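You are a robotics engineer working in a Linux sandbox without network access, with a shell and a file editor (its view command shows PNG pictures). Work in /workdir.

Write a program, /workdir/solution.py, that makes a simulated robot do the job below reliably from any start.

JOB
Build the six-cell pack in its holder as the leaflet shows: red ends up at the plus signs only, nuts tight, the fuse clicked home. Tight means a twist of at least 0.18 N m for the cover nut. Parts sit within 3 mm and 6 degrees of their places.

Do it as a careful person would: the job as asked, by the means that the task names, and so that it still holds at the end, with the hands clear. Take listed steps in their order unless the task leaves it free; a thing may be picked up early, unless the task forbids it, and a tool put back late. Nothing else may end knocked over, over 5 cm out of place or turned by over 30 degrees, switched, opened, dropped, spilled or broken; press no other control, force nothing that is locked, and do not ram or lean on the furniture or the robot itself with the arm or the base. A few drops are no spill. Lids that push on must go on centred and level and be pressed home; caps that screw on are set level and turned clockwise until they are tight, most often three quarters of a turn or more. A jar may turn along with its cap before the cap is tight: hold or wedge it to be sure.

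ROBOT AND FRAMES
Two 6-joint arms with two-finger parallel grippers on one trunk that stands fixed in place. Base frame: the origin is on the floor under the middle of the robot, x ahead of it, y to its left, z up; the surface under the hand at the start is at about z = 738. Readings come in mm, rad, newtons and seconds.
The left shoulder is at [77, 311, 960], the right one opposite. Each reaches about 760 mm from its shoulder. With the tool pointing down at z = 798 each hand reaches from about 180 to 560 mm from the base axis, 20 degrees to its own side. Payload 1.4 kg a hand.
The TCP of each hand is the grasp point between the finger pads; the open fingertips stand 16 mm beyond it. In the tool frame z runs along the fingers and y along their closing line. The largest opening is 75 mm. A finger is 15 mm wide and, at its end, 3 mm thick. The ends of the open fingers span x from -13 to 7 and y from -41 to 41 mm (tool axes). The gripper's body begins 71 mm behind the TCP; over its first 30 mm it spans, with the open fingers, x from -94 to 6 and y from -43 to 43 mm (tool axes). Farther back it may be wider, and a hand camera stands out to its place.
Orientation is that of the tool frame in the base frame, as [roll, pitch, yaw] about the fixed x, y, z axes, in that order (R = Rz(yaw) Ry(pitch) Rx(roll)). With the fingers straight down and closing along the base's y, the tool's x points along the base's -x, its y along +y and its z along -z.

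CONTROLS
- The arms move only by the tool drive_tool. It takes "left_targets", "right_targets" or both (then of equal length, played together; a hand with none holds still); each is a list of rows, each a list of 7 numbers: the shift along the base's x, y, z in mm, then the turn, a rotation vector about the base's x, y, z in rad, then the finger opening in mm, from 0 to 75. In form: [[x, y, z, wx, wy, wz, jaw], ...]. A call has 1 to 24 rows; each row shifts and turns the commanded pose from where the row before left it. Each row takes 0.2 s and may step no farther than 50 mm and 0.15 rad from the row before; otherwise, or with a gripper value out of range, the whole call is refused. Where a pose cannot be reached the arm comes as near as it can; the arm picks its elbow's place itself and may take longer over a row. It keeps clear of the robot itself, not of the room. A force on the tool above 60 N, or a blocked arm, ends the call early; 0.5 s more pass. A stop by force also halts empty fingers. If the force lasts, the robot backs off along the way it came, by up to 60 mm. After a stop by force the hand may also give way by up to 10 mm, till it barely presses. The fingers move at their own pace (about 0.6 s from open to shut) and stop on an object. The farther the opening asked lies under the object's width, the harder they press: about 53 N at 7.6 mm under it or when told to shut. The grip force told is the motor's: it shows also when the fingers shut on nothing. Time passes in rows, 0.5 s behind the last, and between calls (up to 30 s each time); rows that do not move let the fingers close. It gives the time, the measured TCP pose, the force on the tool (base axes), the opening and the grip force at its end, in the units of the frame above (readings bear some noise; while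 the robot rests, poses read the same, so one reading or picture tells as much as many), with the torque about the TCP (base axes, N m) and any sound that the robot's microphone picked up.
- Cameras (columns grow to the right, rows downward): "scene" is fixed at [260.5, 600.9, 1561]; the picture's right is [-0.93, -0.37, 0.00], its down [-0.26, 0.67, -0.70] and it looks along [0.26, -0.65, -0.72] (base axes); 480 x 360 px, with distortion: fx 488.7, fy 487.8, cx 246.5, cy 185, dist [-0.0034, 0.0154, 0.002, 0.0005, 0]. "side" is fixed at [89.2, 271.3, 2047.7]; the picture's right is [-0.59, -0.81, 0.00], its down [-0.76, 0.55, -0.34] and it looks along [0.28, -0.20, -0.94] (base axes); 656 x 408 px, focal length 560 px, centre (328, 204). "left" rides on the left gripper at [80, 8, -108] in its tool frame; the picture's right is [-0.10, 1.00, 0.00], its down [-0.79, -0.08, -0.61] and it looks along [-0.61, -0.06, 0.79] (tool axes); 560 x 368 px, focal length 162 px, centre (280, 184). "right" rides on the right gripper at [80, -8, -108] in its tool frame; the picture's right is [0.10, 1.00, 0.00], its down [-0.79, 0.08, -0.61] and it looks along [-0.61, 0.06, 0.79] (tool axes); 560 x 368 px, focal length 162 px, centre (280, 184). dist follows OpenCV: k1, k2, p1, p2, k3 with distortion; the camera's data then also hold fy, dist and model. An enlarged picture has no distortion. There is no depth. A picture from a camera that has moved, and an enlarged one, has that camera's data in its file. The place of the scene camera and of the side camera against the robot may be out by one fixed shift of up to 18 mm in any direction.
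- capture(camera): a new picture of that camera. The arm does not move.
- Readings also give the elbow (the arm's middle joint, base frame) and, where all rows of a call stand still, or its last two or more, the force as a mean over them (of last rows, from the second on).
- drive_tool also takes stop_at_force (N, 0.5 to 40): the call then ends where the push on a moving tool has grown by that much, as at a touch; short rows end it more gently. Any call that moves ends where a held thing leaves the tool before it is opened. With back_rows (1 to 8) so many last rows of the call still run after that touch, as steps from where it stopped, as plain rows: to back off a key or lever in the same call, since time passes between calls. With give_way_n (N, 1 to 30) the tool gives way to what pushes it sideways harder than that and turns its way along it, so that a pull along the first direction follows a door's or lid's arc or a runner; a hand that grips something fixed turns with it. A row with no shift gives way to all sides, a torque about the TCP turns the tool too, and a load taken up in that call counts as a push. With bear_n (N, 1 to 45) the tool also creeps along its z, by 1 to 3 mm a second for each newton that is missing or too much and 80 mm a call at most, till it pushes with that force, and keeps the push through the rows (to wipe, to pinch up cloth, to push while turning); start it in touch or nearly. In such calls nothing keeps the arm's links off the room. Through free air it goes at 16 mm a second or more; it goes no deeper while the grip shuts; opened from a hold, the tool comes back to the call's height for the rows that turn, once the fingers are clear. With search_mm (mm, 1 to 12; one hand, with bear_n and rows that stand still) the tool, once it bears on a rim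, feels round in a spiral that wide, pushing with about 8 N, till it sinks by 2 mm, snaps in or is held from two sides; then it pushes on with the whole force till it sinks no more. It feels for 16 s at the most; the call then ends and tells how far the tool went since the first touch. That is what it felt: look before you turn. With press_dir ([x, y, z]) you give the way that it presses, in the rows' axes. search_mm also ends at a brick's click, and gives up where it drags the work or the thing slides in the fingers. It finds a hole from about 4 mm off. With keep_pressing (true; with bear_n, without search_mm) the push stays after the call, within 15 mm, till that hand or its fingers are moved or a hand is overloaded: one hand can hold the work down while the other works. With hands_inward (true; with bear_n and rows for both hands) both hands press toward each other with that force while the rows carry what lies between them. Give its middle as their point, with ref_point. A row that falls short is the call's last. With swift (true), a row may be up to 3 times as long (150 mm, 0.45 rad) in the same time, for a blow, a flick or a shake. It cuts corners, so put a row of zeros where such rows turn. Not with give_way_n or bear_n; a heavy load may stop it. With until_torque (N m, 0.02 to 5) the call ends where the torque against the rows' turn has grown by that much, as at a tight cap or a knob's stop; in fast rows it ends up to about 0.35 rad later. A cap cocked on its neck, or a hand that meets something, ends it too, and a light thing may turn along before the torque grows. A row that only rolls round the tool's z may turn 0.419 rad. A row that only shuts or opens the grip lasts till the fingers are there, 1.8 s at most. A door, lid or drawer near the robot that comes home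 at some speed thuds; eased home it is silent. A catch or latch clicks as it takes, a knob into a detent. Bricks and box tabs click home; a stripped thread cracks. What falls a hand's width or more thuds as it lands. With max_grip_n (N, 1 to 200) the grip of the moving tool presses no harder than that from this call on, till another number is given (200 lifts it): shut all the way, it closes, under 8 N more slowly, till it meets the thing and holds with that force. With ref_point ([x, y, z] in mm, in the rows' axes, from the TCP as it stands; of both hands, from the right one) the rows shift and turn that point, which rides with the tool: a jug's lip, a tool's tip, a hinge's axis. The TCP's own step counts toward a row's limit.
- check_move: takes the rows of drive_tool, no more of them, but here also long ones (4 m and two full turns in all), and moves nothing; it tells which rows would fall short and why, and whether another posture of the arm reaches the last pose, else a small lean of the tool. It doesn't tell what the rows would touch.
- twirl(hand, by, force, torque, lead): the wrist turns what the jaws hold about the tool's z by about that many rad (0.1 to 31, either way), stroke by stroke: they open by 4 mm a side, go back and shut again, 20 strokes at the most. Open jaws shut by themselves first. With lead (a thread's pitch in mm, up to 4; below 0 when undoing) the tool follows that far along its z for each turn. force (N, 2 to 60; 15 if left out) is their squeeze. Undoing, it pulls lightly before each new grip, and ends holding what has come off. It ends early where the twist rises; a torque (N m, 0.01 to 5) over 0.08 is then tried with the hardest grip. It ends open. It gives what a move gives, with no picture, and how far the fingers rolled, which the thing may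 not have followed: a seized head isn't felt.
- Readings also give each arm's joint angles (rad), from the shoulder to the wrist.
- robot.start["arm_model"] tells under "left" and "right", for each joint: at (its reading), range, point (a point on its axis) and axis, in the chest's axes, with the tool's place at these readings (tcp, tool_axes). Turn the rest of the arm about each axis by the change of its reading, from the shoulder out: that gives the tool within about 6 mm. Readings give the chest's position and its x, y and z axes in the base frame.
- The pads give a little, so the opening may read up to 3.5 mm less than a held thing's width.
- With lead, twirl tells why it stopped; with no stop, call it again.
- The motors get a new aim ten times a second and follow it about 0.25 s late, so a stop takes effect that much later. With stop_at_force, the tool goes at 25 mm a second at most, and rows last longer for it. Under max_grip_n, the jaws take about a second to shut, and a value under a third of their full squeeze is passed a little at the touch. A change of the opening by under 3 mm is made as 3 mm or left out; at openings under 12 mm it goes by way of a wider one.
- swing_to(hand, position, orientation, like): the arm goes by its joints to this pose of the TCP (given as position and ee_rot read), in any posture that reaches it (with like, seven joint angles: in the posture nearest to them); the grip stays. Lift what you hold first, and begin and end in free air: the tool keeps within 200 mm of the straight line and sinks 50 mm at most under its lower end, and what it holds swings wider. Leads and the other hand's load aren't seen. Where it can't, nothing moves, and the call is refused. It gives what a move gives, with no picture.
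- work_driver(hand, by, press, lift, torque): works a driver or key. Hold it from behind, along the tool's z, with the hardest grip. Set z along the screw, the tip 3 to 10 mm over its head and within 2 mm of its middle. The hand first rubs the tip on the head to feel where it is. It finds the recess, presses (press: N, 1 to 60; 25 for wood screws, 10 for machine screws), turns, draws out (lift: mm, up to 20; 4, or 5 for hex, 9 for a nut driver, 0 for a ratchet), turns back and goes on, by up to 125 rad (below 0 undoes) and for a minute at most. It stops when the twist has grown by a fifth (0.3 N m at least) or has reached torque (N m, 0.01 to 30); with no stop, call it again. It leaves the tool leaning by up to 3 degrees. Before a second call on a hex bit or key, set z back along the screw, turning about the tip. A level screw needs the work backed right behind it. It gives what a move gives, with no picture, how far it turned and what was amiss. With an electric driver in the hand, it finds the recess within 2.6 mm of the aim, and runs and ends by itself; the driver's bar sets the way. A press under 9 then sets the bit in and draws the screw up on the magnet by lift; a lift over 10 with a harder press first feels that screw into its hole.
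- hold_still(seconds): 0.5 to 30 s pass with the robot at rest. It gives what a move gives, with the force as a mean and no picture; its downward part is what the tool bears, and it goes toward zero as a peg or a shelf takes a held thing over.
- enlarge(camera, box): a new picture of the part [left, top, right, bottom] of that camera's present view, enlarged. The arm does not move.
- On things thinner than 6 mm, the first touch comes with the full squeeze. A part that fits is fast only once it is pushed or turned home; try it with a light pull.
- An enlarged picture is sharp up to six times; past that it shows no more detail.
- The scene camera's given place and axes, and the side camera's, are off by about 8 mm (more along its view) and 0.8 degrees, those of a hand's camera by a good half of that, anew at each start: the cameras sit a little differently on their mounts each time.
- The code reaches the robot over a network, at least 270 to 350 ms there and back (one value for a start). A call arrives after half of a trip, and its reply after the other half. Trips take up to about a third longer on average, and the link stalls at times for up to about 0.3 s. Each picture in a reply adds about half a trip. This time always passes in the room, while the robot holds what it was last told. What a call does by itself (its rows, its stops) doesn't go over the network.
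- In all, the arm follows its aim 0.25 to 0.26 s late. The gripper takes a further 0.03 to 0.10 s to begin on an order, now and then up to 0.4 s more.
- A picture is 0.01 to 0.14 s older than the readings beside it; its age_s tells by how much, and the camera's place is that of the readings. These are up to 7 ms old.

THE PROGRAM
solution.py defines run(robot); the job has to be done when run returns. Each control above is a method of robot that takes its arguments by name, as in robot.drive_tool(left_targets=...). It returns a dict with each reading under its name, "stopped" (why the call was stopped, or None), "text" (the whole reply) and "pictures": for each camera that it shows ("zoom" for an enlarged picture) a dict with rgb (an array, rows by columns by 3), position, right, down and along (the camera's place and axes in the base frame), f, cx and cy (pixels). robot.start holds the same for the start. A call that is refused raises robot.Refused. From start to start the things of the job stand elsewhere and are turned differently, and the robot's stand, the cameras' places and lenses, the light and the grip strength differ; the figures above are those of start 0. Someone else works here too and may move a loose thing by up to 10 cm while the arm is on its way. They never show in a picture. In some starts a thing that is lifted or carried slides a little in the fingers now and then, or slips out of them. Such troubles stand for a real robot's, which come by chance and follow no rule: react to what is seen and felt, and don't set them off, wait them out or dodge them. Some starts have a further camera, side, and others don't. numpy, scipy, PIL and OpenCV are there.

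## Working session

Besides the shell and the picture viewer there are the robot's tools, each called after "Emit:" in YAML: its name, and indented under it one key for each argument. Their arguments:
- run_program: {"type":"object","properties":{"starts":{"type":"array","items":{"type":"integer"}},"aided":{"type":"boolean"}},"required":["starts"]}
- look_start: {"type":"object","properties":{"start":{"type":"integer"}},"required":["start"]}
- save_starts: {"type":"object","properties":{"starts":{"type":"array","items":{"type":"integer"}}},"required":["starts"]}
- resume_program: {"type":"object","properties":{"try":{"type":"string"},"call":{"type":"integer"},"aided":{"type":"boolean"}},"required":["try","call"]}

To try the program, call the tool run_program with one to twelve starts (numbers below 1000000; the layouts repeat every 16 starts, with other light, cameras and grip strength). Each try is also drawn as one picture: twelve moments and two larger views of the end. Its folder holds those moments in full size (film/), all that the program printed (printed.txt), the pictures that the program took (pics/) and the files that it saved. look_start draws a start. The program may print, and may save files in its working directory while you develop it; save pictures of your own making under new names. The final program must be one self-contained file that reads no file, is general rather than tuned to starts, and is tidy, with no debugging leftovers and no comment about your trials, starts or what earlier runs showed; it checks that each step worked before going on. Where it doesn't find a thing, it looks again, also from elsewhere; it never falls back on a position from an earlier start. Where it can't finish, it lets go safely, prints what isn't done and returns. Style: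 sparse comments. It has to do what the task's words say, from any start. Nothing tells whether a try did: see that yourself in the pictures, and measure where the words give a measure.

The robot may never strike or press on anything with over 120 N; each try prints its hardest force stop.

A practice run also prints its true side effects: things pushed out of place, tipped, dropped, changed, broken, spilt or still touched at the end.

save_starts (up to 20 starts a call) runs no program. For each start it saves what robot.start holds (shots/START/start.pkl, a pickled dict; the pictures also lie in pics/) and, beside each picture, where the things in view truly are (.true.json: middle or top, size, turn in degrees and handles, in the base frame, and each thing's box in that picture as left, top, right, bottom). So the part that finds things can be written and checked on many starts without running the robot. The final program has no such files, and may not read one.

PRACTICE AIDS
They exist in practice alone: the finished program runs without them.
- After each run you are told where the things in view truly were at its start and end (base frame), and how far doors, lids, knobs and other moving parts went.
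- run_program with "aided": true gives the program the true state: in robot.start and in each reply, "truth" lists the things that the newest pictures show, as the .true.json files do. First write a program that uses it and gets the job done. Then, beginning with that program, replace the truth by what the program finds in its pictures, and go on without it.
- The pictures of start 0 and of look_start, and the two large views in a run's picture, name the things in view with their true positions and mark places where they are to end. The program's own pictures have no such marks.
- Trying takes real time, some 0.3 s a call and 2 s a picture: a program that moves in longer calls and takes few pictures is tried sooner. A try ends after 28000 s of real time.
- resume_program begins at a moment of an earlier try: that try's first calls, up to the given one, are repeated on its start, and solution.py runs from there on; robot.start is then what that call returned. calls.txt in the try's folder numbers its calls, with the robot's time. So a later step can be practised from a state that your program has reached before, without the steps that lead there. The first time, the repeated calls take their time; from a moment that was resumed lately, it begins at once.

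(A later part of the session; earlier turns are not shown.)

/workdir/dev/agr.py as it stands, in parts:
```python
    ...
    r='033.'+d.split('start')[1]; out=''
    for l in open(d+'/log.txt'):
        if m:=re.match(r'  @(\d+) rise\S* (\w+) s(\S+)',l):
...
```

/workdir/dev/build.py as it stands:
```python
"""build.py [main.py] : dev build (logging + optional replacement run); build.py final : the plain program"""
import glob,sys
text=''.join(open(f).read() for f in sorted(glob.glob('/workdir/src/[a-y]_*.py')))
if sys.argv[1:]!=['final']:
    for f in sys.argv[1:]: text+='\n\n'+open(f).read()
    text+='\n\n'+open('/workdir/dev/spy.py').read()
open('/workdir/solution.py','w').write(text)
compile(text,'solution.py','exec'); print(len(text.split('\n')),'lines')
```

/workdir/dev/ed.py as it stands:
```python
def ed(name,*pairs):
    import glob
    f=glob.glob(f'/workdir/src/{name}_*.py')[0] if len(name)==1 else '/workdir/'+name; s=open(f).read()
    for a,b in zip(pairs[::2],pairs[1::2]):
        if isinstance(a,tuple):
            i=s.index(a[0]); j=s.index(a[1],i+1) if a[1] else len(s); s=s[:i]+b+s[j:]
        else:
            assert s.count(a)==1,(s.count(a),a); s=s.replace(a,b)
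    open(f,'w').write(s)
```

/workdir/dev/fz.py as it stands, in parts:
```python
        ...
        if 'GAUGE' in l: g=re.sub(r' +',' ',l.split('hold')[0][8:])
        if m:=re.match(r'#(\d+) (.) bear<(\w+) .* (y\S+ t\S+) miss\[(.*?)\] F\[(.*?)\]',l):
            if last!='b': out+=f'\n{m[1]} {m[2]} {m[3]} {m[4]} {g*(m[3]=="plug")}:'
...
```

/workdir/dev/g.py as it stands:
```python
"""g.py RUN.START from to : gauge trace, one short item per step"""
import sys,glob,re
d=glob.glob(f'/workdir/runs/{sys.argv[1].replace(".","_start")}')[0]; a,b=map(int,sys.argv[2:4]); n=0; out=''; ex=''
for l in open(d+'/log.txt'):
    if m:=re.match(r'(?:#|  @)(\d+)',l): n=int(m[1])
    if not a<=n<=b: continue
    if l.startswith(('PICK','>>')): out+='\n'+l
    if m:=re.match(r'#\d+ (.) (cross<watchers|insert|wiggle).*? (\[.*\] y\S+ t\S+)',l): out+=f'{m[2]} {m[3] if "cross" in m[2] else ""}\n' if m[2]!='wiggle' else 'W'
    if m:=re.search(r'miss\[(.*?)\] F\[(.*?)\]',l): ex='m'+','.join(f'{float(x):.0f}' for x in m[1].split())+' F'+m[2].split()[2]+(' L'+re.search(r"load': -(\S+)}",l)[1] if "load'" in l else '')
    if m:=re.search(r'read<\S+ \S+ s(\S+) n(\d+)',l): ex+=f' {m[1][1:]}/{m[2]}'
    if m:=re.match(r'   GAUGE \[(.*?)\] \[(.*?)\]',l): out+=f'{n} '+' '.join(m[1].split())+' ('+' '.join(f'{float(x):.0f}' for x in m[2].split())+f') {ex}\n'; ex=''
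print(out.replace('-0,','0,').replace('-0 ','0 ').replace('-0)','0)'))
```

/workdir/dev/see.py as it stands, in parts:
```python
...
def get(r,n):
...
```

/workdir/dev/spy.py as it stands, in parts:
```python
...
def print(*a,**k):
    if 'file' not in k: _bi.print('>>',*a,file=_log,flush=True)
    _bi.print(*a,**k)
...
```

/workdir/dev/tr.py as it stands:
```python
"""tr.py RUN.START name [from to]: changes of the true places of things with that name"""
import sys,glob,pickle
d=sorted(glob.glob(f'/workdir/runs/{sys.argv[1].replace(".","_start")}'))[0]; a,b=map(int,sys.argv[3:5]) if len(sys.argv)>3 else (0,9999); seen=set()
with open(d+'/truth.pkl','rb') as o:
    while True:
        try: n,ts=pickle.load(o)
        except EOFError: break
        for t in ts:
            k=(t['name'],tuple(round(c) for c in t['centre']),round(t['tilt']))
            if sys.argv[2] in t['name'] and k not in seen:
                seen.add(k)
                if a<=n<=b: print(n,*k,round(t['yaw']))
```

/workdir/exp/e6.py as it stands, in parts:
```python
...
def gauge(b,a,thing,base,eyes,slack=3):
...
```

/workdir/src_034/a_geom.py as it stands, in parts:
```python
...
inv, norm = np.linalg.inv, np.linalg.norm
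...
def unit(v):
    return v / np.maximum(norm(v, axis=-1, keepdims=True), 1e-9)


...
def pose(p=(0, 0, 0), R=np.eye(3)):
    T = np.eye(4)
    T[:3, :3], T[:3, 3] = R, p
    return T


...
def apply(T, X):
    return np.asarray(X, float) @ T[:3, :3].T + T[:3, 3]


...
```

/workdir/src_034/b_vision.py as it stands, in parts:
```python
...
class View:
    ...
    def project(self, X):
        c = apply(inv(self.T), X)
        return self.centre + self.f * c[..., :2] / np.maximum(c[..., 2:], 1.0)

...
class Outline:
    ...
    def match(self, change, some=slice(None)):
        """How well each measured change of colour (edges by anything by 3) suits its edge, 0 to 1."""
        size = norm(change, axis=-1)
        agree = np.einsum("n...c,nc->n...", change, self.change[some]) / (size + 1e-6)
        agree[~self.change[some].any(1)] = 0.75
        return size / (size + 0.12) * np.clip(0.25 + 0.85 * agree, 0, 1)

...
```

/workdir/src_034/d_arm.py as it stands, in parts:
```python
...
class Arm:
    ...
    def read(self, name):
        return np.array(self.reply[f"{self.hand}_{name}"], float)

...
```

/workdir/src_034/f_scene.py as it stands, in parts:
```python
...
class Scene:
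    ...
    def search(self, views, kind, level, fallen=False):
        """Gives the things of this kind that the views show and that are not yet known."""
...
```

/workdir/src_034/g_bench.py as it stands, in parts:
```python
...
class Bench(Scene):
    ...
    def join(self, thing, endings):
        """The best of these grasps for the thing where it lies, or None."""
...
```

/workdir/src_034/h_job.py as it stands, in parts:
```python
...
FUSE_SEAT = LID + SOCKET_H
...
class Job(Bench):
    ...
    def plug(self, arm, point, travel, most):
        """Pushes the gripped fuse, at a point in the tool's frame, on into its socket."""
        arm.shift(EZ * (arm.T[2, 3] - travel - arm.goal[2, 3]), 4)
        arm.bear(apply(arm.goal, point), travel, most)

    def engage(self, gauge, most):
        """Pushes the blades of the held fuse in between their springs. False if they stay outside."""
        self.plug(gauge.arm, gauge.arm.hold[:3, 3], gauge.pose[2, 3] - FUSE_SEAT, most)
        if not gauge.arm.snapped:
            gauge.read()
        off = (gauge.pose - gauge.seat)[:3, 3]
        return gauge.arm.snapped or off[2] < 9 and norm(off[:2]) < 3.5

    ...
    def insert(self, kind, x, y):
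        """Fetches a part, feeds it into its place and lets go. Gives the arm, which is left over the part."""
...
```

```bash
cd /workdir && for r in "21 728 744" "21 815 832" "30 785 800"; do set -- $r; python dev/lg.py 034.$1 $2 $3 -v | grep -v anchor | sed -E 's/ M\[.*\] w/ w/' | cut -c1-165; done
```

```text
== 034_start21
 @728 read<feed FUSE s0.67 n57 [509.5 40.8 858] [-1.3 -0.3 94.1] moved[0.3 -0.7 0] 0.0s
 @729 read<feed FUSE s0.81 n117 [511.4 42 856.5] [3.8 0.4 92.5] moved[-0 -0 0.1] 0.0s
 GAUGE [-1.4 0.4 107] [0.1 -0.1 -0.5] hold [11.3 0.5 18.5] [-98.8 0.1 89.4]
#730 r plug<engage n3 [496 42 859.4] y3 t77 miss[-0.2 -0.1 8.2] F[-3 -2 8] w28.1/60 {'load': -3.6}
#731 r bear<plug n5 [496 42 859.4] y3 t77 miss[-0.4 -0.2 8.5] F[-3 -1 5] w28.1/60 {'load': -2.0}
#732 r bear<plug n5 [496 42 859.4] y3 t77 miss[-1 -0.1 7.6] F[-3 -1 8] w28.1/60 {'load': -5.0}
#733 r bear<plug n5 [496 42 859.4] y3 t77 miss[-1.2 -0.4 6.4] F[-2 1 10] w28.1/60 {'load': -8.0}
#734 r bear<plug n5 [496 42 859.4] y3 t77 miss[-1.7 -0.7 4.2] F[-3 -2 15] w28.1/60 {'load': -11.0}
#735 r bear<plug n5 [496 42 859.4] y3 t77 miss[-2.1 -0.5 3.7] F[-4 -3 16] w28.1/60 {'load': -14.0}
#736 r bear<plug n5 [496 42 859.4] y3 t77 miss[-2.7 -1.7 1.5] F[-4 -3 19] w28.1/60 {'load': -17.0}
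#737 r bear<plug n8 [496 42 859.4] y3 t77 miss[-0 -0.5 9.1] F[-5 -3 2] w28.1/60 
 @738 read<engage FUSE s0.75 n51 [509.7 41.4 856.6] [-2.8 -0.7 93.5] moved[-0.7 -0.8 -1.2] 0.0s
 @739 read<engage FUSE s0.79 n113 [512.4 41.8 855.4] [2.1 -0.4 92.3] moved[-0.2 -0 -0.1] 0.0s
 GAUGE [-1.8 0.4 105.6] [1 0.4 -0.8] hold [11.4 0.5 18.3] [-99 0.2 89.2]
#740 r insert<step n1 [496 42 859.4] y3 t77 miss[-0.2 -0.5 8.8] F[-3 -2 3] w28.1/60 
 NOTE 741 heard: thud
#741 r let_go<insert grip 38 F[-2 -1 1] w38.1/0
#742 r let_go<insert n4 [496 42 904.4] y3 t77 miss[-3.5 -1 -7.3] F[-1 -2 -4] w38.1/0 
 @744 rise<finish FUSE s0.39 n38 [509.9 39.4 843.4] [0.8 -0.5 95] moved[-0 0 -3.9] 0.2s
>> fuse: the fuse is not in its place
== 034_start21
#815 r feed<insert n2 [494.4 47 870.1] y2 t77 miss[1 -5.1 0.6] F[-1 -2 4] w28.1/60 {'load': -3.6}
 @816 read<feed FUSE s0.69 n45 [509.8 39.9 857.3] [-1.6 -0.8 93] moved[-0.7 -0.2 -0.7] 0.0s
 @817 read<feed FUSE s0.77 n114 [511.7 41.7 856] [2.7 0.1 92.2] moved[0 -0 -0] 0.0s
 GAUGE [-0.4 0.2 106.5] [-0.3 0.2 -0.8] hold [13.2 0.5 18.7] [-99.8 1.9 89]
#818 r plug<engage n3 [494.4 47 861.2] y2 t77 miss[1.1 -5 8.5] F[-3 -2 8] w28.1/60 {'load': -3.6}
#819 r bear<plug n5 [494.4 47 861.2] y2 t77 miss[1.2 -5.3 8.9] F[-3 -1 5] w28.1/60 {'load': -2.0}
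#820 r bear<plug n5 [494.4 47 861.2] y2 t77 miss[1 -5.2 7.7] F[-3 -2 8] w28.1/60 {'load': -5.0}
#821 r bear<plug n5 [494.4 47 861.2] y2 t77 miss[0.3 -5.3 6.6] F[-3 -2 11] w28.1/60 {'load': -8.0}
#822 r bear<plug n5 [494.4 47 861.2] y2 t77 miss[-0.2 -5.6 4.8] F[-5 -3 15] w28.1/60 {'load': -11.0}
#823 r bear<plug n5 [494.4 47 861.2] y2 t77 miss[-0.2 -5.7 3.9] F[-5 -2 17] w28.1/60 {'load': -14.0}
#824 r bear<plug n5 [494.4 47 861.2] y2 t77 miss[-1.3 -6.8 1.3] F[-4 -3 20] w28.1/60 {'load': -17.0}
#825 r bear<plug n8 [494.4 47 861.2] y2 t77 miss[1.6 -4.9 9.1] F[-5 -1 3] w28.1/60 
 @826 read<engage FUSE s0.65 n41 [509.5 41.2 856.8] [-2.1 -1 93.3] moved[-0.6 -0.2 -0.7] 0.0s
 @827 read<engage FUSE s0.83 n123 [512.4 41.9 855.5] [2.6 0 92.3] moved[-0 0 0.1] 0.0s
 GAUGE [-1.1 0.2 105.9] [-0.5 -0.1 -0.5] hold [13.1 0.5 18.6] [-99 2 88.9]
#828 r insert<step n1 [494.4 47 861.2] y2 t77 miss[1.6 -4.9 8.9] F[-4 -2 4] w28.1/59 
#829 r let_go<insert grip 38 F[-2 -2 2] w38.2/1
#830 r let_go<insert n4 [494.4 47 906.2] y2 t77 miss[0.5 -1.1 -5.7] F[-2 -1 -2] w38.1/0 
 @832 rise<finish FUSE s0.27 n43 [510.3 40.8 855.9] [1.7 15.7 94.7] moved[-0 1.5 8.2] 0.2s
>> fuse: the fuse is not in its place
== 034_start30
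 @785 read<feed FUSE s0.85 n128 [556.1 55.6 858.2] [1.1 0.6 101] moved[-0 -0 -0] 0.0s
 GAUGE [0.5 -0.2 106.7] [-0.4 0.2 -0] hold [13.8 -0 18.4] [-100.3 0.2 90]
#786 l plug<engage n3 [542.6 57 863.4] y11 t78 miss[-1.5 -4 8.4] F[-2 1 7] w28.0/55 {'load': -3.6}
#787 l bear<plug n5 [542.6 57 863.4] y11 t78 miss[-0.6 -3.7 9.9] F[-4 0 5] w28.0/55 {'load': -2.0}
#788 l bear<plug n5 [542.6 57 863.4] y11 t78 miss[-1.2 -4.4 7.9] F[-3 -2 6] w28.0/55 {'load': -5.0}
#789 l bear<plug n5 [542.6 57 863.4] y11 t78 miss[-2.2 -5.1 5.4] F[-5 1 12] w28.0/55 {'load': -8.0}
#790 l bear<plug n5 [542.6 57 863.4] y11 t78 miss[-5.1 -5.6 1.8] F[-9 4 14] w28.0/55 {'load': -11.0}
#791 l bear<plug n5 [542.6 57 863.4] y11 t78 miss[-5.4 -6.7 0.5] F[-6 1 17] w28.0/55 {'load': -14.0}
#792 l bear<plug n5 [542.6 57 863.4] y11 t78 miss[-6.1 -7.7 -2] F[-4 0 18] w28.0/55 {'load': -17.0}
#793 l bear<plug n8 [542.6 57 863.4] y11 t78 miss[-0.5 -2.7 10.9] F[-6 3 2] w28.0/55 
 @794 read<engage FUSE s0.66 n47 [559.9 54 859.2] [-3.9 2.1 97.8] moved[-0.4 -0.2 -1.2] 0.0s
 @795 read<engage FUSE s0.83 n116 [559.4 57 860] [-0.6 2.2 102.3] moved[0 -0 0] 0.0s
 GAUGE [-0.3 1.6 105.6] [1.3 -1.4 1.3] hold [13.8 -0 18.4] [-100.5 0.7 89.6]
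#796 l insert<step n1 [542.6 57 863.4] y11 t78 miss[-0.1 -2.9 10.8] F[-4 3 3] w28.0/55 
 NOTE 797 heard: thud
#797 l let_go<insert grip 38 F[3 -3 -1] w38.1/0
#798 l let_go<insert n4 [542.6 57 908.4] y11 t78 miss[-1.4 -0.5 -6.1] F[0 0 -5] w38.1/0 
 @800 rise<finish FUSE s0.22 n42 [557.5 56.1 863.5] [-2.1 1.7 97.1] moved[0.1 0.2 12.5] 0.1s
>> fuse: the fuse is not in its place
```

```bash
cd /workdir && cat > dev/eng.py <<'EOF'
"""eng.py RUN : fuse pushes in hand"""
import sys,glob,re
for d in sorted(glob.glob(f'/workdir/runs/{sys.argv[1]}_*')):
    g=None; out=d[-7:]; 
    for l in open(d+'/log.txt'):
        if m:=re.match(r'   GAUGE \[(.*?)\] \[(.*?)\]',l):
            g=','.join(m[1].split())+' ('+','.join(f'{float(x):.0f}' for x in m[2].split())+')'
            if out.endswith('>'): out+=' '+g
        m=re.search(r'miss\[(.*?)\]',l); z=m and m[1].split()[2]
        if 'plug<engage' in l: out+=f'\n  {l.split()[0]} {g} z{z}'
        elif 'bear<plug n8' in l and 'z' in out[-6:]: out+=f' {last}N z{z} >'
        elif 'bear<plug n8' in l: out+=f' press {last}N'
        elif 'bear<plug' in l: last=re.search(r"load': -(\d+)",l)[1]
        elif 'heard' in l and g: out+=' '+l.split(':')[1].strip().upper()
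        elif 'RISE fuse' in l: out+=' rise '+l.split()[-1]
        elif l.startswith('>> fuse'): out+=' '+l[8:].strip()
    print(out.replace('-0,','0,').replace('-0)','0)'))
EOF
python dev/eng.py 034; python dev/see.py 034.21 2 1 728 738 729 739 >/dev/null
```

```text
start15
  #711 -2.3,-0.6,108.2 (0,0,0) z9.7 17N z7.5 > -1.3,-0.2,103.8 (2,1,-1) rise 6.78 rise 4.94 SNAP press 32N rise 0.4
start18
  #719 -0.6,-0.7,106.3 (0,0,0) z4.6 SNAP press 5N rise 0.94
start21
  #730 -1.4,0.4,107. (0,0,0) z8.2 17N z9.1 > -1.8,0.4,105.6 (1,0,-1) THUD the fuse is not in its place
  #818 -0.4,0.2,106.5 (0,0,-1) z8.5 17N z9.1 > -1.1,0.2,105.9 (0,0,0) the fuse is not in its place
  #933 -0.9,1.,106.7 (0,0,0) z8.6 17N z6.2 > -0.7,1.,102.3 (1,0,0) rise 4.66 rise 4.46 SNAP press 23N rise 2.13
start27
  #693 -1.7,0.1,106.5 (-1,0,0) z7.4 17N z6.5 > -1.7,-0.,104.7 (0,0,-1) rise 7.65 rise 6.75 SNAP press 14N rise 1.04
start29
  #729 -0.5,-0.4,106.4 (-1,0,0) z8.5 17N z4.3 > -0.6,-0.9,101.5 (-1,0,0) rise 4.91 rise 5.26 SNAP press 17N rise 0.38
start30
  #786 0.5,-0.2,106.7 (0,0,0) z8.4 17N z10.9 > -0.3,1.6,105.6 (1,-1,1) THUD the fuse is not in its place
  #870 -0.3,0.1,106.8 (0,0,0) z7.7 17N z8.1 > -0.2,0.1,104.1 (1,1,0) rise 8.41 rise 5.85 SNAP press 35N rise 1.25
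start33
  #812 0.4,-0.5,106.5 (0,0,0) z8.4 17N z6.4 > 1.,-0.8,102.4 (0,0,0) rise 6.23 rise 5.73 SNAP press 26N rise 0.31
start34
  #666 -1.2,-1.,106.1 (0,0,-1) z6.1 SNAP press 17N rise 1.67
start36
  #660 -1.1,-0.3,106.1 (-1,0,0) z6.8 SNAP press 11N rise 1.43
start37
  #708 -1.3,0.2,105.7 (0,0,0) z5.8 SNAP press 8N rise 1.83
start40
  #817 -1.6,-0.8,105.5 (0,-1,1) z7.3 SNAP press 17N rise 1.15
start42
  #757 -1.3,-0.6,106. (0,0,0) z8.2 17N z8.6 > -0.8,-0.3,105.4 (1,1,0) rise 8.1 rise 5.83 SNAP press 26N rise 0.11
```

View /workdir/out/a.png

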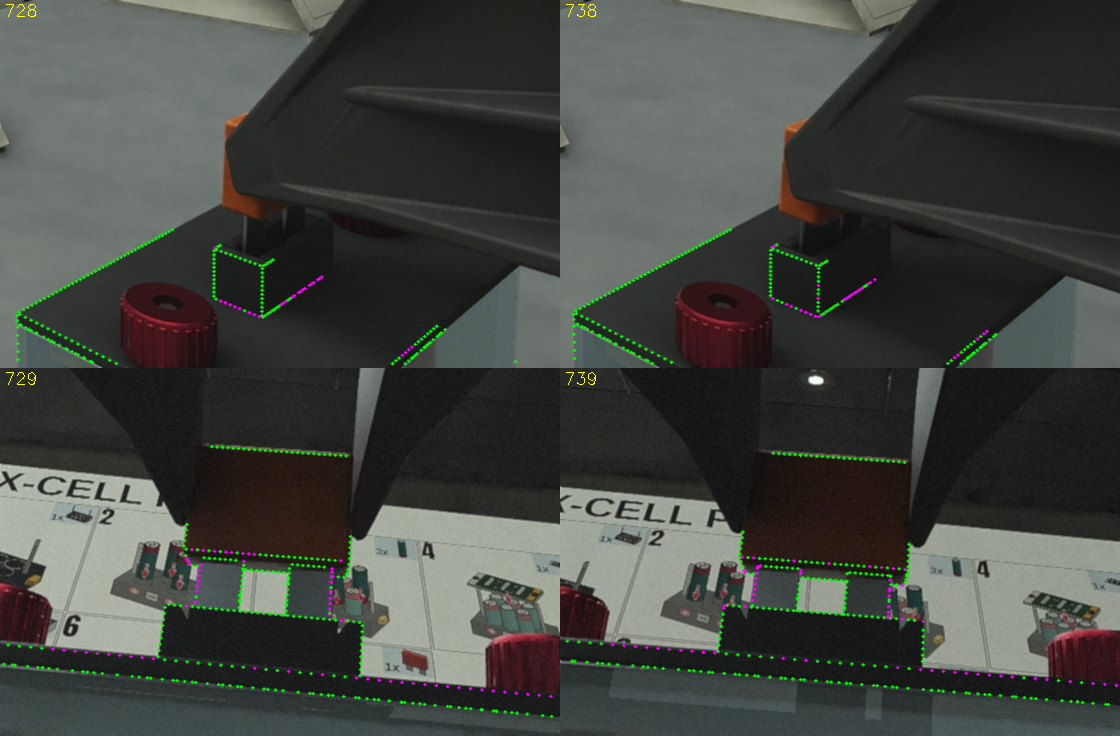

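```bash
cd /workdir && cat > /tmp/e.py <<'EOF'
import sys; sys.path.insert(0,'/workdir/dev')
from ed import ed
ed('h',('    def engage(self','    def watchers'),
'''    def engage(self, gauge):
        """Pushes the held fuse in until it snaps, or is deep enough to stand by itself. False if it stays out."""
        for most in 20, 26, 35:
            self.plug(gauge.arm, gauge.arm.hold[:3, 3], gauge.pose[2, 3] - FUSE_SEAT, most)
            if gauge.arm.snapped:
                return True
            gauge.read()
            *aside, gap = (gauge.pose - gauge.seat)[:3, 3]
            if norm(aside) > 3.5 or not 6.5 < gap < 10.3:
                break
        return norm(aside) < 3.5 and gap < 7.5

''','self.engage(gauge, min(17 + 6 * again, 26))','self.engage(gauge)')
EOF
python /tmp/e.py && cat exp/e20.py && python dev/build.py exp/e20.py
```

```text
LEAFLET=[LEAFLET[7],LEAFLET[10]]; MOST=420
1828 lines
```

Emit:
run_program:
  starts: [15,21,25,30,31,42]
  aided: true

```text
start 15: the program ran to its end; ended at 331 s after 199 calls; force stops 0; side effects: none; picture: runs/035_start15/film.png
truly, at the start (base frame, mm): round cell middle [321.0, 119.0, 770.0], turned 12.0 degrees; round cell middle [514.0, 182.0, 776.0], turned -178.0 degrees; round cell middle [323.0, 211.0, 770.0], turned 146.0 degrees; round cell middle [586.0, 185.0, 776.0], turned -178.0 degrees; round cell middle [597.0, 92.0, 770.0], turned -57.0 degrees; round cell middle [622.0, 186.0, 776.0], turned -178.0 degrees; contact board middle [363.0, -25.0, 739.0], turned 36.0 degrees; pack cover middle [489.0, -319.0, 768.0], turned 85.0 degrees; cover nut middle [512.0, -129.0, 741.0], turned -54.0 degrees; cover nut middle [613.0, -232.0, 741.0], turned -35.0 degrees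; plug-in fuse middle [369.0, 115.0, 739.0], turned -97.0 degrees; video antenna middle [499.0, 793.0, 778.0], turned -90.0 degrees
truly, at the end (base frame, mm): round cell middle [321.0, 119.0, 770.0], turned 12.0 degrees; round cell middle [514.0, 182.0, 776.0], turned -178.0 degrees; round cell middle [323.0, 211.0, 770.0], turned 146.0 degrees; round cell middle [586.0, 185.0, 776.0], turned -178.0 degrees; round cell middle [597.0, 92.0, 770.0], turned -57.0 degrees; round cell middle [622.0, 186.0, 776.0], turned -178.0 degrees; contact board middle [363.0, -25.0, 739.0], turned 36.0 degrees; pack cover middle [545.0, -26.0, 807.0], turned 90.0 degrees; cover nut middle [512.0, -129.0, 741.0], turned -54.0 degrees; cover nut middle [613.0, -232.0, 741.0], turned -35.0 degrees; plug-in fuse middle [545.0, -27.0, 846.0], turned 89.0 degrees; cell block middle [532.0, 183.0, 748.0], turned 2.0 degrees; fuse block middle [465.0, 99.0, 744.0], turned -90.0 degrees
The pack is built.

start 21: the program ran to its end; ended at 309 s after 203 calls; force stops 0; side effects: none; picture: runs/035_start21/film.png
truly, at the start (base frame, mm): 
truly, at the end (base frame, mm): 
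The pack is built.

start 25: the program ran to its end; ended at 450 s after 258 calls; force stops 0; side effects: none; picture: runs/035_start25/film.png
truly, at the start (base frame, mm): round cell middle [470.0, 75.0, 773.0], turned 178.0 degrees; round cell middle [541.0, 72.0, 773.0], turned 178.0 degrees; round cell middle [409.0, 112.0, 767.0], turned 104.0 degrees; round cell middle [613.0, 70.0, 773.0], turned 178.0 degrees; round cell middle [550.0, 138.0, 767.0], turned -98.0 degrees; round cell middle [649.0, 68.0, 773.0], turned 178.0 degrees; contact board middle [358.0, -176.0, 736.0], turned 173.0 degrees; pack cover middle [663.0, -62.0, 765.0], turned 131.0 degrees; cover nut middle [584.0, -272.0, 738.0], turned -161.0 degrees; cover nut middle [547.0, -358.0, 738.0], turned 167.0 degrees; plug-in fuse middle [344.0, -59.0, 736.0], turned -110.0 degrees; cell case middle [548.0, -140.0, 789.0], turned -95.0 degrees; fuse block middle [480.0, -4.0, 741.0], turned -95.0 degrees; cell block middle [559.0, 72.0, 745.0], turned -2.0 degrees; video antenna middle [568.0, 685.0, 775.0], turned -95.0 degrees
truly, at the end (base frame, mm): round cell middle [470.0, 75.0, 773.0], turned 178.0 degrees; round cell middle [541.0, 72.0, 773.0], turned 178.0 degrees; round cell middle [409.0, 112.0, 767.0], turned 104.0 degrees; round cell middle [613.0, 70.0, 773.0], turned 178.0 degrees; round cell middle [550.0, 138.0, 767.0], turned -98.0 degrees; round cell middle [649.0, 68.0, 773.0], turned 178.0 degrees; contact board middle [358.0, -176.0, 736.0], turned 173.0 degrees; pack cover middle [549.0, -135.0, 804.0], turned -95.0 degrees; cover nut middle [584.0, -272.0, 738.0], turned -161.0 degrees; cover nut middle [547.0, -358.0, 738.0], turned 167.0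 degrees; plug-in fuse middle [549.0, -135.0, 843.0], turned 85.0 degrees; cell case middle [548.0, -140.0, 789.0], turned -95.0 degrees; video antenna middle [568.0, 685.0, 775.0], turned -95.0 degrees
cover: the cover is not as it was seen
cover: the cover is not in its place
The pack is built.

start 30: the program ran to its end; ended at 418 s after 260 calls; force stops 0; side effects: none; picture: runs/035_start30/film.png
truly, at the start (base frame, mm): round cell middle [331.0, 293.0, 778.0], turned 117.0 degrees; round cell middle [538.0, 255.0, 784.0], turned -175.0 degrees; round cell middle [381.0, 253.0, 778.0], turned -29.0 degrees; round cell middle [609.0, 261.0, 784.0], turned -175.0 degrees; round cell middle [536.0, 322.0, 778.0], turned -127.0 degrees; round cell middle [645.0, 264.0, 784.0], turned -175.0 degrees; contact board middle [355.0, 135.0, 747.0], turned -143.0 degrees; pack cover middle [670.0, 145.0, 776.0], turned -68.0 degrees; cover nut middle [471.0, -22.0, 749.0], turned 40.0 degrees; cover nut middle [587.0, -203.0, 749.0], turned -144.0 degrees; plug-in fuse middle [387.0, 179.0, 756.0], turned 91.0 degrees; fuse block middle [479.0, 157.0, 752.0], turned -86.0 degrees; cell block middle [556.0, 257.0, 756.0], turned 5.0 degrees; cell case middle [569.0, 34.0, 800.0], turned -86.0 degrees
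truly, at the end (base frame, mm): round cell middle [331.0, 293.0, 778.0], turned 117.0 degrees; round cell middle [538.0, 255.0, 784.0], turned -175.0 degrees; round cell middle [381.0, 253.0, 778.0], turned -29.0 degrees; round cell middle [609.0, 261.0, 784.0], turned -175.0 degrees; round cell middle [536.0, 322.0, 778.0], turned -127.0 degrees; round cell middle [645.0, 264.0, 784.0], turned -175.0 degrees; contact board middle [355.0, 135.0, 747.0], turned -143.0 degrees; pack cover middle [567.0, 39.0, 816.0], turned -85.0 degrees; cover nut middle [471.0, -22.0, 749.0], turned 40.0 degrees; cover nut middle [587.0, -203.0, 749.0], turned -144.0 degrees; plug-in fuse middle [567.0, 39.0, 854.0], turned 94.0 degrees; cell block middle [556.0, 257.0, 756.0], turned 5.0 degrees; fuse block middle [479.0, 157.0, 752.0], turned -86.0 degrees
fuse: the fuse is not as it was seen
The pack is built.

start 31: the program ran to its end; ended at 326 s after 216 calls; force stops 0; side effects: none; picture: runs/035_start31/film.png
truly, at the start (base frame, mm): round cell middle [321.0, 119.0, 770.0], turned 12.0 degrees; round cell middle [514.0, 182.0, 776.0], turned -178.0 degrees; round cell middle [323.0, 211.0, 770.0], turned 146.0 degrees; round cell middle [586.0, 185.0, 776.0], turned -178.0 degrees; round cell middle [597.0, 92.0, 770.0], turned -57.0 degrees; round cell middle [622.0, 186.0, 776.0], turned -178.0 degrees; contact board middle [363.0, -25.0, 739.0], turned 36.0 degrees; pack cover middle [489.0, -319.0, 768.0], turned 85.0 degrees; cover nut middle [512.0, -129.0, 741.0], turned -54.0 degrees; cover nut middle [613.0, -232.0, 741.0], turned -35.0 degrees; plug-in fuse middle [369.0, 115.0, 739.0], turned -97.0 degrees; video antenna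 middle [499.0, 793.0, 778.0], turned -90.0 degrees
truly, at the end (base frame, mm): round cell middle [321.0, 119.0, 770.0], turned 12.0 degrees; round cell middle [514.0, 182.0, 776.0], turned -178.0 degrees; round cell middle [323.0, 211.0, 770.0], turned 146.0 degrees; round cell middle [586.0, 185.0, 776.0], turned -178.0 degrees; round cell middle [597.0, 92.0, 770.0], turned -57.0 degrees; round cell middle [622.0, 186.0, 776.0], turned -178.0 degrees; contact board middle [363.0, -25.0, 739.0], turned 36.0 degrees; pack cover middle [544.0, -27.0, 807.0], turned 90.0 degrees; cover nut middle [512.0, -129.0, 741.0], turned -54.0 degrees; cover nut middle [613.0, -232.0, 741.0], turned -35.0 degrees; plug-in fuse middle [544.0, -27.0, 845.0], turned 90.0 degrees; cell block middle [532.0, 183.0, 748.0], turned 2.0 degrees; fuse block middle [465.0, 99.0, 744.0], turned -90.0 degrees
The pack is built.

start 42: the program ran to its end; ended at 410 s after 233 calls; force stops 0; side effects: none; picture: runs/035_start42/film.png
truly, at the start (base frame, mm): round cell middle [385.0, 91.0, 780.0], turned 112.0 degrees; round cell middle [505.0, 286.0, 786.0], turned 178.0 degrees; round cell middle [319.0, 215.0, 780.0], turned 152.0 degrees; round cell middle [577.0, 284.0, 786.0], turned 178.0 degrees; round cell middle [609.0, 188.0, 780.0], turned -144.0 degrees; round cell middle [613.0, 283.0, 786.0], turned 178.0 degrees; contact board middle [669.0, -171.0, 749.0], turned -114.0 degrees; pack cover middle [656.0, 15.0, 779.0], turned 102.0 degrees; cover nut middle [478.0, -149.0, 751.0], turned 77.0 degrees; cover nut middle [547.0, -251.0, 751.0], turned -80.0 degrees; plug-in fuse middle [446.0, 76.0, 754.0], turned 143.0 degrees;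 cell case middle [517.0, 66.0, 802.0], turned -92.0 degrees; cell block middle [523.0, 286.0, 758.0], turned -2.0 degrees; fuse block middle [440.0, 198.0, 754.0], turned -92.0 degrees
truly, at the end (base frame, mm): round cell middle [389.0, 101.0, 780.0], turned 112.0 degrees; round cell middle [505.0, 286.0, 786.0], turned 178.0 degrees; round cell middle [319.0, 215.0, 780.0], turned 152.0 degrees; round cell middle [577.0, 284.0, 786.0], turned 178.0 degrees; round cell middle [609.0, 188.0, 780.0], turned -144.0 degrees; round cell middle [613.0, 283.0, 786.0], turned 178.0 degrees; contact board middle [669.0, -171.0, 749.0], turned -114.0 degrees; pack cover middle [517.0, 70.0, 818.0], turned -92.0 degrees; cover nut middle [478.0, -149.0, 751.0], turned 77.0 degrees; cover nut middle [547.0, -251.0, 751.0], turned -80.0 degrees; plug-in fuse middle [517.0, 70.0, 856.0], turned 88.0 degrees; fuse block middle [440.0, 198.0, 754.0], turned -92.0 degrees; cell block middle [523.0, 286.0, 758.0], turned -2.0 degrees
truly, parts that move: flasher power switch turns from -7 (shut) to 7 (open) degrees: -7 at the start, -7 to -7 on the way, -7 at the end
cover: the cover is not as it was seen
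fuse: the fuse is not as it was seen
The pack is built.
```

```bash
cd /workdir && python dev/eng.py 035; grep -h NOTE runs/035_*/log.txt | grep -v snap | cut -c1-200; grep -n -B12 'cover is not in its place' runs/035_start25/log.txt | sed -E 's/ +/ /g; s/ hold .*//' | cut -c1-150; python dev/lg.py 035.42; python dev/tr.py 035.42 cell | grep -E '\(38[0-9], (9|10)' | head
```

```text
start15
  #154 1.1,0.,106.6 (0,0,0) z9.4 20N z5. > -0.2,0.2,101.5 (0,1,-2) rise 4.39 rise 4.43 SNAP press 32N rise -0.2
start21
  #157 0.1,0.1,106.4 (0,0,0) z9.1 20N z5.1 > -0.6,0.7,101.8 (1,0,0) rise 4.87 rise 5.6 SNAP press 23N rise 0.65
start25
  #213 0.8,-1.6,106.5 (1,0,0) z8.4 20N z5.8 > -0.1,-0.7,102.1 (1,0,1) rise 6.03 rise 5.24 SNAP press 23N rise 1.1
start30 the fuse is not as it was seen
  #212 0.3,-0.6,106.5 (0,0,0) z8.6 20N z6.4 > -0.7,0.2,101.8 (0,1,0) rise 5.09 rise 5.87 SNAP press 32N rise -0.39
start31
  #175 0.2,1.1,106. (-2,0,0) z7.8 20N z6.4 > -0.5,0.8,101.9 (0,0,-2) rise 5.08 rise 4.9 SNAP press 26N rise -0.02
start42 the fuse is not as it was seen
  #218 -0.2,-1.3,106.2 (-1,1,1) z7.5 SNAP press 20N rise -0.11
210- @137 find<anchor HOLDER s0.91 n96 [ 536.5 -152.2 746.1] [ 0.1 -0.2 -96.8] moved[ 0.2 -0.1 0. ] 0.0s
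211- @137 find<anchor CASE s0.84 n115 [ 536.8 -152.8 746.1] [ 0.1 -0.2 -96.7] moved[ 0.2 0. -0. ] 0.0s
212- @137 read<feed COVER s0.76 n160 [ 536.8 -150.3 778.4] [ 0.2 -1.2 83.1] moved[-0.2 -0.1 0. ] 0.0s
213- GAUGE [-0.9 -0.4 31.7] [ 0.1 0.3 -0.1]
214-#138 r insert<step n1 [ 536.5 -164.1 842.8] y82 t60 miss[0.3 2.4 2.3] F[-4 2 1] M[-0.07 0.02 -0.01] w9.8/58 
215-#139 r let_go<insert grip 20 F[-1 1 0] M[ 0.02 0.06 -0.03] w19.9/0
216-#140 r let_go<insert n4 [ 536.5 -164.1 887.8] y82 t60 miss[-0.4 0.8 -4. ] F[-6 1 0] M[-0.02 -0.02 -0.12] w19.9/0 
217- @141 find<anchor HOLDER s0.88 n22 [ 536.6 -151.7 746.7] [ 0. -0. -96.6] moved[-0.2 0. -0.9] 0.0s
218- @141 find<anchor CASE s0.79 n52 [ 536.2 -150.2 754.9] [ -0. -0. -96.5] moved[-0.9 2.2 7.2] 0.0s
219- @141 find<anchor HOLDER s0.44 n15 [ 534. -149.4 754.1] [ -0. -0. -96.6] moved[-2. 0.2 -0.8] 0.0s
220- @141 find<anchor CASE s0.71 n25 [ 536.3 -150.1 754.9] [ -0. -0. -96.5] moved[0.1 0.1 0. ] 0.0s
221- @142 rise<finish COVER s0.36 n119 [ 536.5 -150.4 790.1] [ 0.2 0.6 83.7] moved[ 0.2 -0.3 4.6] 0.1s
222:>> cover: the cover is not in its place
== 035_start42
 |0@42 via r0.8 l2.1
   67 >> cover: the cover is not as it was seen
 l2.1 |1@134 via l0.9
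   137 >> fuse: the fuse is not as it was seen
 via r1.2 l1.5
   NOTE 225 heard: snap
   233 >> The pack is built.
 calls 233 real 359.92 cpu 35.76
1 round cell (385, 91, 780) 0 112Traceback (most recent call last):
  File "/workdir/dev/tr.py", line 9, in <module>
    k=(t['name'],tuple(round(c) for c in t['centre']),round(t['tilt']))
                                                            ~^^^^^^^^
KeyError: 'tilt'
```

```bash
cd /workdir && sed -i "s/t\['tilt'\]/t.get('tilt',0)/g" dev/tr.py && python dev/tr.py 035.42 'round cell' | grep -E '\(38[0-9], (9|10)' | head; python dev/tr.py 035.42 plug | head;  python dev/lg.py 035.42 134 175 | grep -v '^ \(round\|red\|nut\|hold\|case\|cell b\|fuse b\|contact\)' | cut -c1-150 | head -40
```

```text
1 round cell (385, 91, 780) 0 112
163 round cell (385, 97, 780) 0 112
164 round cell (388, 101, 780) 0 112
167 round cell (389, 101, 780) 0 112
1 plug-in fuse (446, 76, 754) 80 143
168 plug-in fuse (446, 76, 754) 81 143
169 plug-in fuse (437, 65, 773) 84 144
171 plug-in fuse (280, -68, 796) 92 150
173 plug-in fuse (280, -69, 755) 92 150
174 plug-in fuse (284, -66, 760) 90 150
175 plug-in fuse (284, -64, 761) 90 150
176 plug-in fuse (285, -62, 754) 89 151
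177 plug-in fuse (284, -63, 750) 90 151
192 plug-in fuse (283, -63, 750) 90 151
== 035_start42
 @134 rise COVER s0.87 n494 [522.1 74.2 787.3] [-0.1 -0.1 -91.3] moved[-0.4 0.1 -0.3]
 RISE cover -0.28
STEP 1 call 134 t=235/208 cpu 24
STOPOVER left ease 0.95 w31.7 sw0 x5 from [442.8 84.5 766.3] y-33 t20 to [286.5 -51.4 767.4] y-30 t5
PICK fuse left ease 0.95 w31.7 sw0 x5 from [442.8 84.5 766.3] y-33 t20 to [286.5 -51.4 767.4] y-30 t5
#135 r cross n20 [250 -400 950] y-10 t-0 miss[2 -1 0.5] F[0 -1 0] w75.0/0 
#136 l cross n13 [440.2 80.5 822.3] y-33 t20 miss[0.5 -0.4 7.7] F[3 -2 0] w38.9/0 
 @137 sight FUSE s0.48 n95 [450.6 72.5 754.7] [77.3 14.7 144] moved[0.3 -3.2 2.1]
>> fuse: the fuse is not as it was seen
#138 l cross n23 [250 400 950] y10 t-0 miss[-0.1 0.6 -1.8] F[2 1 1] w38.9/0 
#139 l cross n23 [519.5 74 923.7] y-1 t20 miss[3.5 1 7] F[8 -3 2] w50.9/0 
 @141 rise FUSE s0.20 n29 [523 73.7 855.7] [-1 0.1 -91.3] moved[0.1 -0 2.8]
#142 l cross n16 [300 230 1060] y-10 t20 miss[2.9 0 -1.3] F[1 -1 1] w50.9/0 
#143 l overlook grip 75 F[2 0 1] w74.9/0
#144 r cross n12 [300 -230 1060] y10 t20 miss[-0 0.3 0.3] F[2 0 2] w75.0/0 
SURVEY 1.0s table 747.7 
 fuse [445.2 69.1 760.3] [83.9 10.1 144.5]
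STOPOVER right ease 1.25 w29 sw0 x-1 from [443.8 68.7 772.8] y54 t46 to [291.1 -60.5 764.7] y60 t40
PICK fuse right ease 1.25 w29 sw0 x-1 from [443.8 68.7 772.8] y54 t46 to [291.1 -60.5 764.7] y60 t40
#157 l cross n12 [250 400 950] y10 t-0 miss[0 -1.7 2.4] F[0 0 0] w74.9/0 
#158 r cross n22 [440.4 71.1 825.6] y54 t46 miss[2.2 0.6 3.3] F[0 0 2] w36.0/0 
 @159 sight FUSE s0.57 n142 [451.4 76.4 754.5] [80.5 14.4 143.1] moved[6.2 7.3 -5.8]
#160 r pick n4 [445.4 78.4 789.7] y53 t50 miss[0.5 2.1 3.2] F[-1 0 0] w36.0/0 
#161 r trim n1 [445.4 78.4 789.7] y53 t50 miss[-0.1 -0.1 0.4] F[1 2 0] w36.0/0 
 @162 sight FUSE s0.53 n106 [450.2 77.9 753.8] [80.4 14.7 142.9] moved[-1.2 1.5 -0.8]
#163 r pick n3 [447.5 77.5 766.1] y53 t50 miss[0.6 1.6 5.3] F[1 1 1] w36.0/0 
#164 r trim n1 [447.5 77.5 766.1] y53 t50 miss[1.1 3.3 2] F[-3 -3 2] w36.0/0 
#165 r trim n1 [447.5 77.5 766.1] y53 t50 miss[1.8 2.4 2.4] F[1 1 1] w35.9/0 
#166 r trim n1 [447.5 77.5 766.1] y53 t50 miss[1.8 1.8 1.9] F[0 0 2] w36.0/0 
#167 r pick n1 [447.5 77.5 763.1] y53 t50 miss[2.1 2.1 4.7] F[0 -1 3] w36.0/0 
#168 r pick grip 0 F[-1 0 3] w28.1/54
#169 r pick n5 [447.5 77.5 803.1] y53 t50 miss[-6.2 -8 -15.3] F[0 1 -1] w28.1/53 
 @170 sight_held FUSE s0.68 n114 [443.8 69.1 773.1] [83.6 14.7 143.3] moved[2.8 -1.2 -1.1]
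 @170 sight_held FUSE s0.64 n108 [441.5 66.6 773.8] [84.1 14.6 143.6] moved[-2.7 -7 2.4]
#171 r cross n20 [290.9 -57.3 817.6] y60 t41 miss[-2.8 -6.2 -6.6] F[-1 0 2] w28.1/53 
 @172 sight_held FUSE s0.74 n122 [285.3 -62.8 795.7] [91.7 -0.6 149.8] moved[-0.6 0.6 -0.1]
 @172 sight_held FUSE s0.71 n119 [286.1 -62.6 795.5] [91.6 1.5 144.8] moved[-2.1 -3.5 2.8]
#173 r set_down n6 [291.5 -57.9 775.7] y61 t41 miss[-3.6 -6.3 -6.9] F[0 0 1] w28.1/53 
#174 r trim n1 [291.5 -57.9 775.7] y61 t41 miss[-1.2 -2.1 -2.1] F[-1 0 1] w28.1/53 
```

```bash
cd /workdir; cat > /tmp/s.py <<'EOF'
import sys; sys.path.insert(0,'/workdir/dev')
from see import *
import re
ims=[]
for d in sorted(glob.glob('/workdir/runs/03[34]_*'),key=lambda d:int(d.split('start')[1])):
    r=d.split('/')[-1].replace('_start','.'); best=None
    for l in open(d+'/log.txt'):
        if m:=re.match(r'  @(\d+) calibrate\S* shape\d\d s0.[789]',l):
            v=get(r,int(m[1])); T=v.fits[-1]['T']; e=unit(apply(inv(T),v.T[:3,3]))
            if best is None or -e[1]>best[0]: best=-e[1],v,T
    _,v,T=best
    src=v.project(apply(T,[(-70,-29.85,34),(70,-29.85,34),(70,-29.85,4),(-70,-29.85,4)])).astype(np.float32)
    im=cv2.warpPerspective(v.rgb[:,:,::-1],cv2.getPerspectiveTransform(src,np.float32([(0,30),(200,30),(200,73),(0,73)])),(200,76))
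    cv2.putText(im,r[4:],(2,14),0,0.5,(0,255,255),1); ims.append(im)
cv2.imwrite('/workdir/out/a.png',np.vstack([np.hstack(ims[i:i+6]) for i in range(0,24,6)]))
EOF
python /tmp/s.py; python dev/tr.py 033.31 'block' | head -8; python dev/tr.py 033.31 'round cell' 225 290 | head
```

```text
2 fuse block (465, 99, 744) 0 -90
2 cell block (532, 183, 748) 0 2
157 cell block (531, 182, 748) 0 3
218 cell block (530, 182, 748) 0 3
275 cell block (528, 182, 748) 0 3
225 round cell (554, -53, 831) 179 150
227 round cell (553, -50, 816) 179 149
229 round cell (555, -51, 813) 178 149
231 round cell (554, -49, 810) 178 150
233 round cell (554, -50, 799) 178 149
235 round cell (554, -50, 797) 178 149
236 round cell (554, -50, 796) 178 149
238 round cell (555, -51, 783) 180 146
274 round cell (584, 185, 776) 179 -177
275 round cell (579, 186, 806) 179 -177
```

View /workdir/out/a.png

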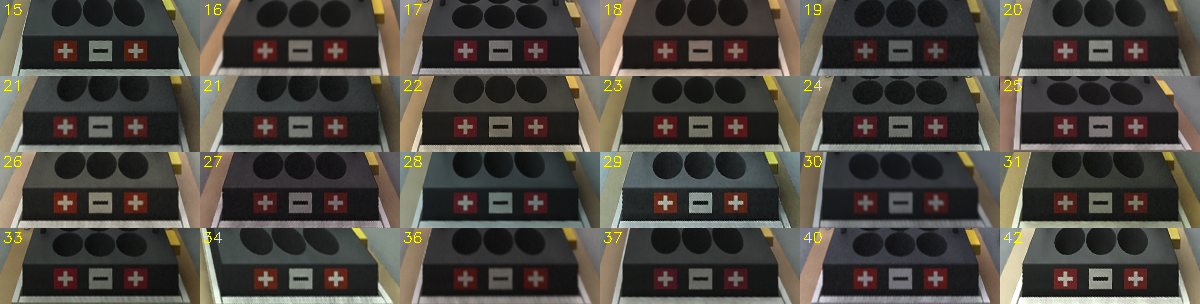

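```bash
cd /workdir && python dev/lg.py 033.31 186 216 | grep -E 'red-down|sight|PICK|block' | cut -c1-150; echo; python dev/g.py 034.30 84 148 | cut -c1-100; python dev/g.py 034.33 50 113 | cut -c1-100
```

```text
 RISE red-down cell -0.52
 cell block [526.4 189.3 735.9] [-0.1 -0.6 3.3] 
 red-down cell [580.2 190.6 741.4] [0.1 -0.6 2.9] 
 red-down cell [616.1 192.3 741.7] [0.1 -0.6 2.9] 
 fuse block [459.7 105.7 735.5] [-0 -0.3 90.1] 
 RISE red-down cell -0.53
PICK red-down cell left ease 1.35 w21.0 sw0 x0 from [572.2 192.1 810.1] y-12 t51 to [544 -41.2 833.9] y-45 t50
 @210 sight MINUS_CELL s0.61 n93 [609 194.5 743.5] [-0.6 -0.2 77.9] moved[28.7 3.9 2.1]
 @214 sight MINUS_CELL s0.64 n75 [613.2 192.1 742.2] [-0.3 -0.1 77.9] moved[4.2 -2.4 -1.3]

92 -7.9 -1.6 98.4 (0 -1 1) m-1,3,10 F0 .85/123
94 1. -0.9 89.5 (-1 0 0) m0,0,-8 F0 .88/126
96 -0.1 1.3 76.7 (0 0 0) m1,-1,-1 F0 .91/129
98 1. 0.6 56.6 (0 0 1) m0,-1,-2 F1 .87/116
100 1.5 0.7 40.2 (0 0 1) m0,-2,-2 F0 .84/116
102 1.3 1.6 34.8 (0 0 1) m1,-2,-1 F0 .88/121
104 1.1 0.6 31.3 (0 0 0) m2,-3,-2 F1 .83/117
106 -2.2 2.5 21.6 (1 0 1) m3,-1,2 F0 .91/95
108 -2.3 2.6 20.1 (1 0 0) m5,0,4 F0 .86/89
110 -2.5 2.6 19.4 (1 0 0) m7,1,5 F0 .85/86
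insert 
cross<watchers [521.4 194.8 947.9] y-80 t45
115 4.7 -9.3 30.6 (0 2 1) m0,2,4 F1 .80/114 .90/102
118 2.1 -0.1 36.4 (0 0 0) m0,-1,4 F-1 .65/110 .87/120
121 -0.5 0.8 33.3 (0 0 0) m0,0,6 F0 .66/89 .88/121
124 -1.2 1.5 27.9 (0 1 0) m1,1,15 F3 .58/75 .88/98
insert 
128 1. -2.7 33.2 (0 -1 0) m-2,-1,-4 F-1 .75/92 .88/123
131 -1.1 -0.3 34.9 (0 0 0) m0,1,4 F-1 .68/118 .88/127
134 -2.2 -0.1 33.1 (0 0 0) m0,3,6 F-1 .66/114 .87/125
137 0.4 1.2 31.2 (1 1 0) m-1,1,5 F0 .63/98 .83/103
140 -0.2 1.5 24.1 (0 1 1) m0,2,12 F-1 .75/103 .90/97
143 0.2 1.3 18.8 (0 0 1) m0,3,12 F1 .68/62 .84/87
insert 

PICK red-up cell left ease 1.96 w21.0 sw0 x0 from [308.1 303.  813.3] y-45 t35 to [543.7  30.  842.1

60 -2.6 0.2 87.5 (0 1 0) m-2,2,-1 F-1 .54/113
62 1.3 3.3 72.8 (1 0 0) m2,-1,5 F0 .55/114
64 0.6 -0.4 53.9 (0 0 0) m2,-1,5 F0 .57/116
66 1.1 0. 39.9 (-1 0 0) m2,-1,6 F0 .65/129
68 -1.7 0.8 31.3 (-1 0 0) m2,-1,4 F-1 .66/132
70 0.2 2.8 28. (0 0 0) m4,0,3 F0 .66/117
72 0.4 1.5 27.9 (1 -1 0) m4,0,3 F1 .65/120
74 -0.8 -3.2 28. (0 0 0) m1,0,3 F-2 L0.4 .63/116
76 0.9 -2. 27.9 (0 0 0) m-1,0,3 F0 L0.8 .62/113
78 1.5 -1.4 27.9 (0 0 0) m-2,0,4 F1 L1.2 .64/114
W80 3.5 2.1 27.9 (0 0 0) m1,-2,3 F0 L1.2 .68/121
W82 2.9 3.9 26.5 (0 0 0) m2,-1,2 F0 L1.2 .62/110
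84 3.8 5.1 22.2 (1 -1 0) m6,-4,6 F0 L0.4 .65/111
86 3.6 5. 21.6 (1 0 0) m10,-6,9 F-1 L0.4 .64/107
88 3.6 5.1 21.2 (1 0 0) m15,-8,12 F0 L0.4 .60/101
90 3.5 4.8 20.7 (1 -1 0) m18,-11,15 F0 L0.4 .62/104
insert 
cross<watchers [601.3 -86.7 948.4] y45 t45
96 -13. -25.1 38.7 (-4 2 0) m-2,-1,0 F-1 .87/89 .65/133
99 -0.2 1.5 47.1 (1 0 0) m0,0,8 F0 .81/99 .51/106
102 -0.2 1. 38.4 (0 0 0) m1,0,9 F0 .93/99 .69/139
105 -0.6 0.1 30.9 (-1 0 0) m2,1,8 F0 .75/93 .67/122
108 -0. 0.2 18.3 (0 0 0) m2,2,9 F-2 .73/68 .70/114
insert 

PICK red-up cell right ease 1.87 w21.0 sw0 x0 from [376.1 182.3 816.3] y60 t50 to [533.4  83.3 844.9
```

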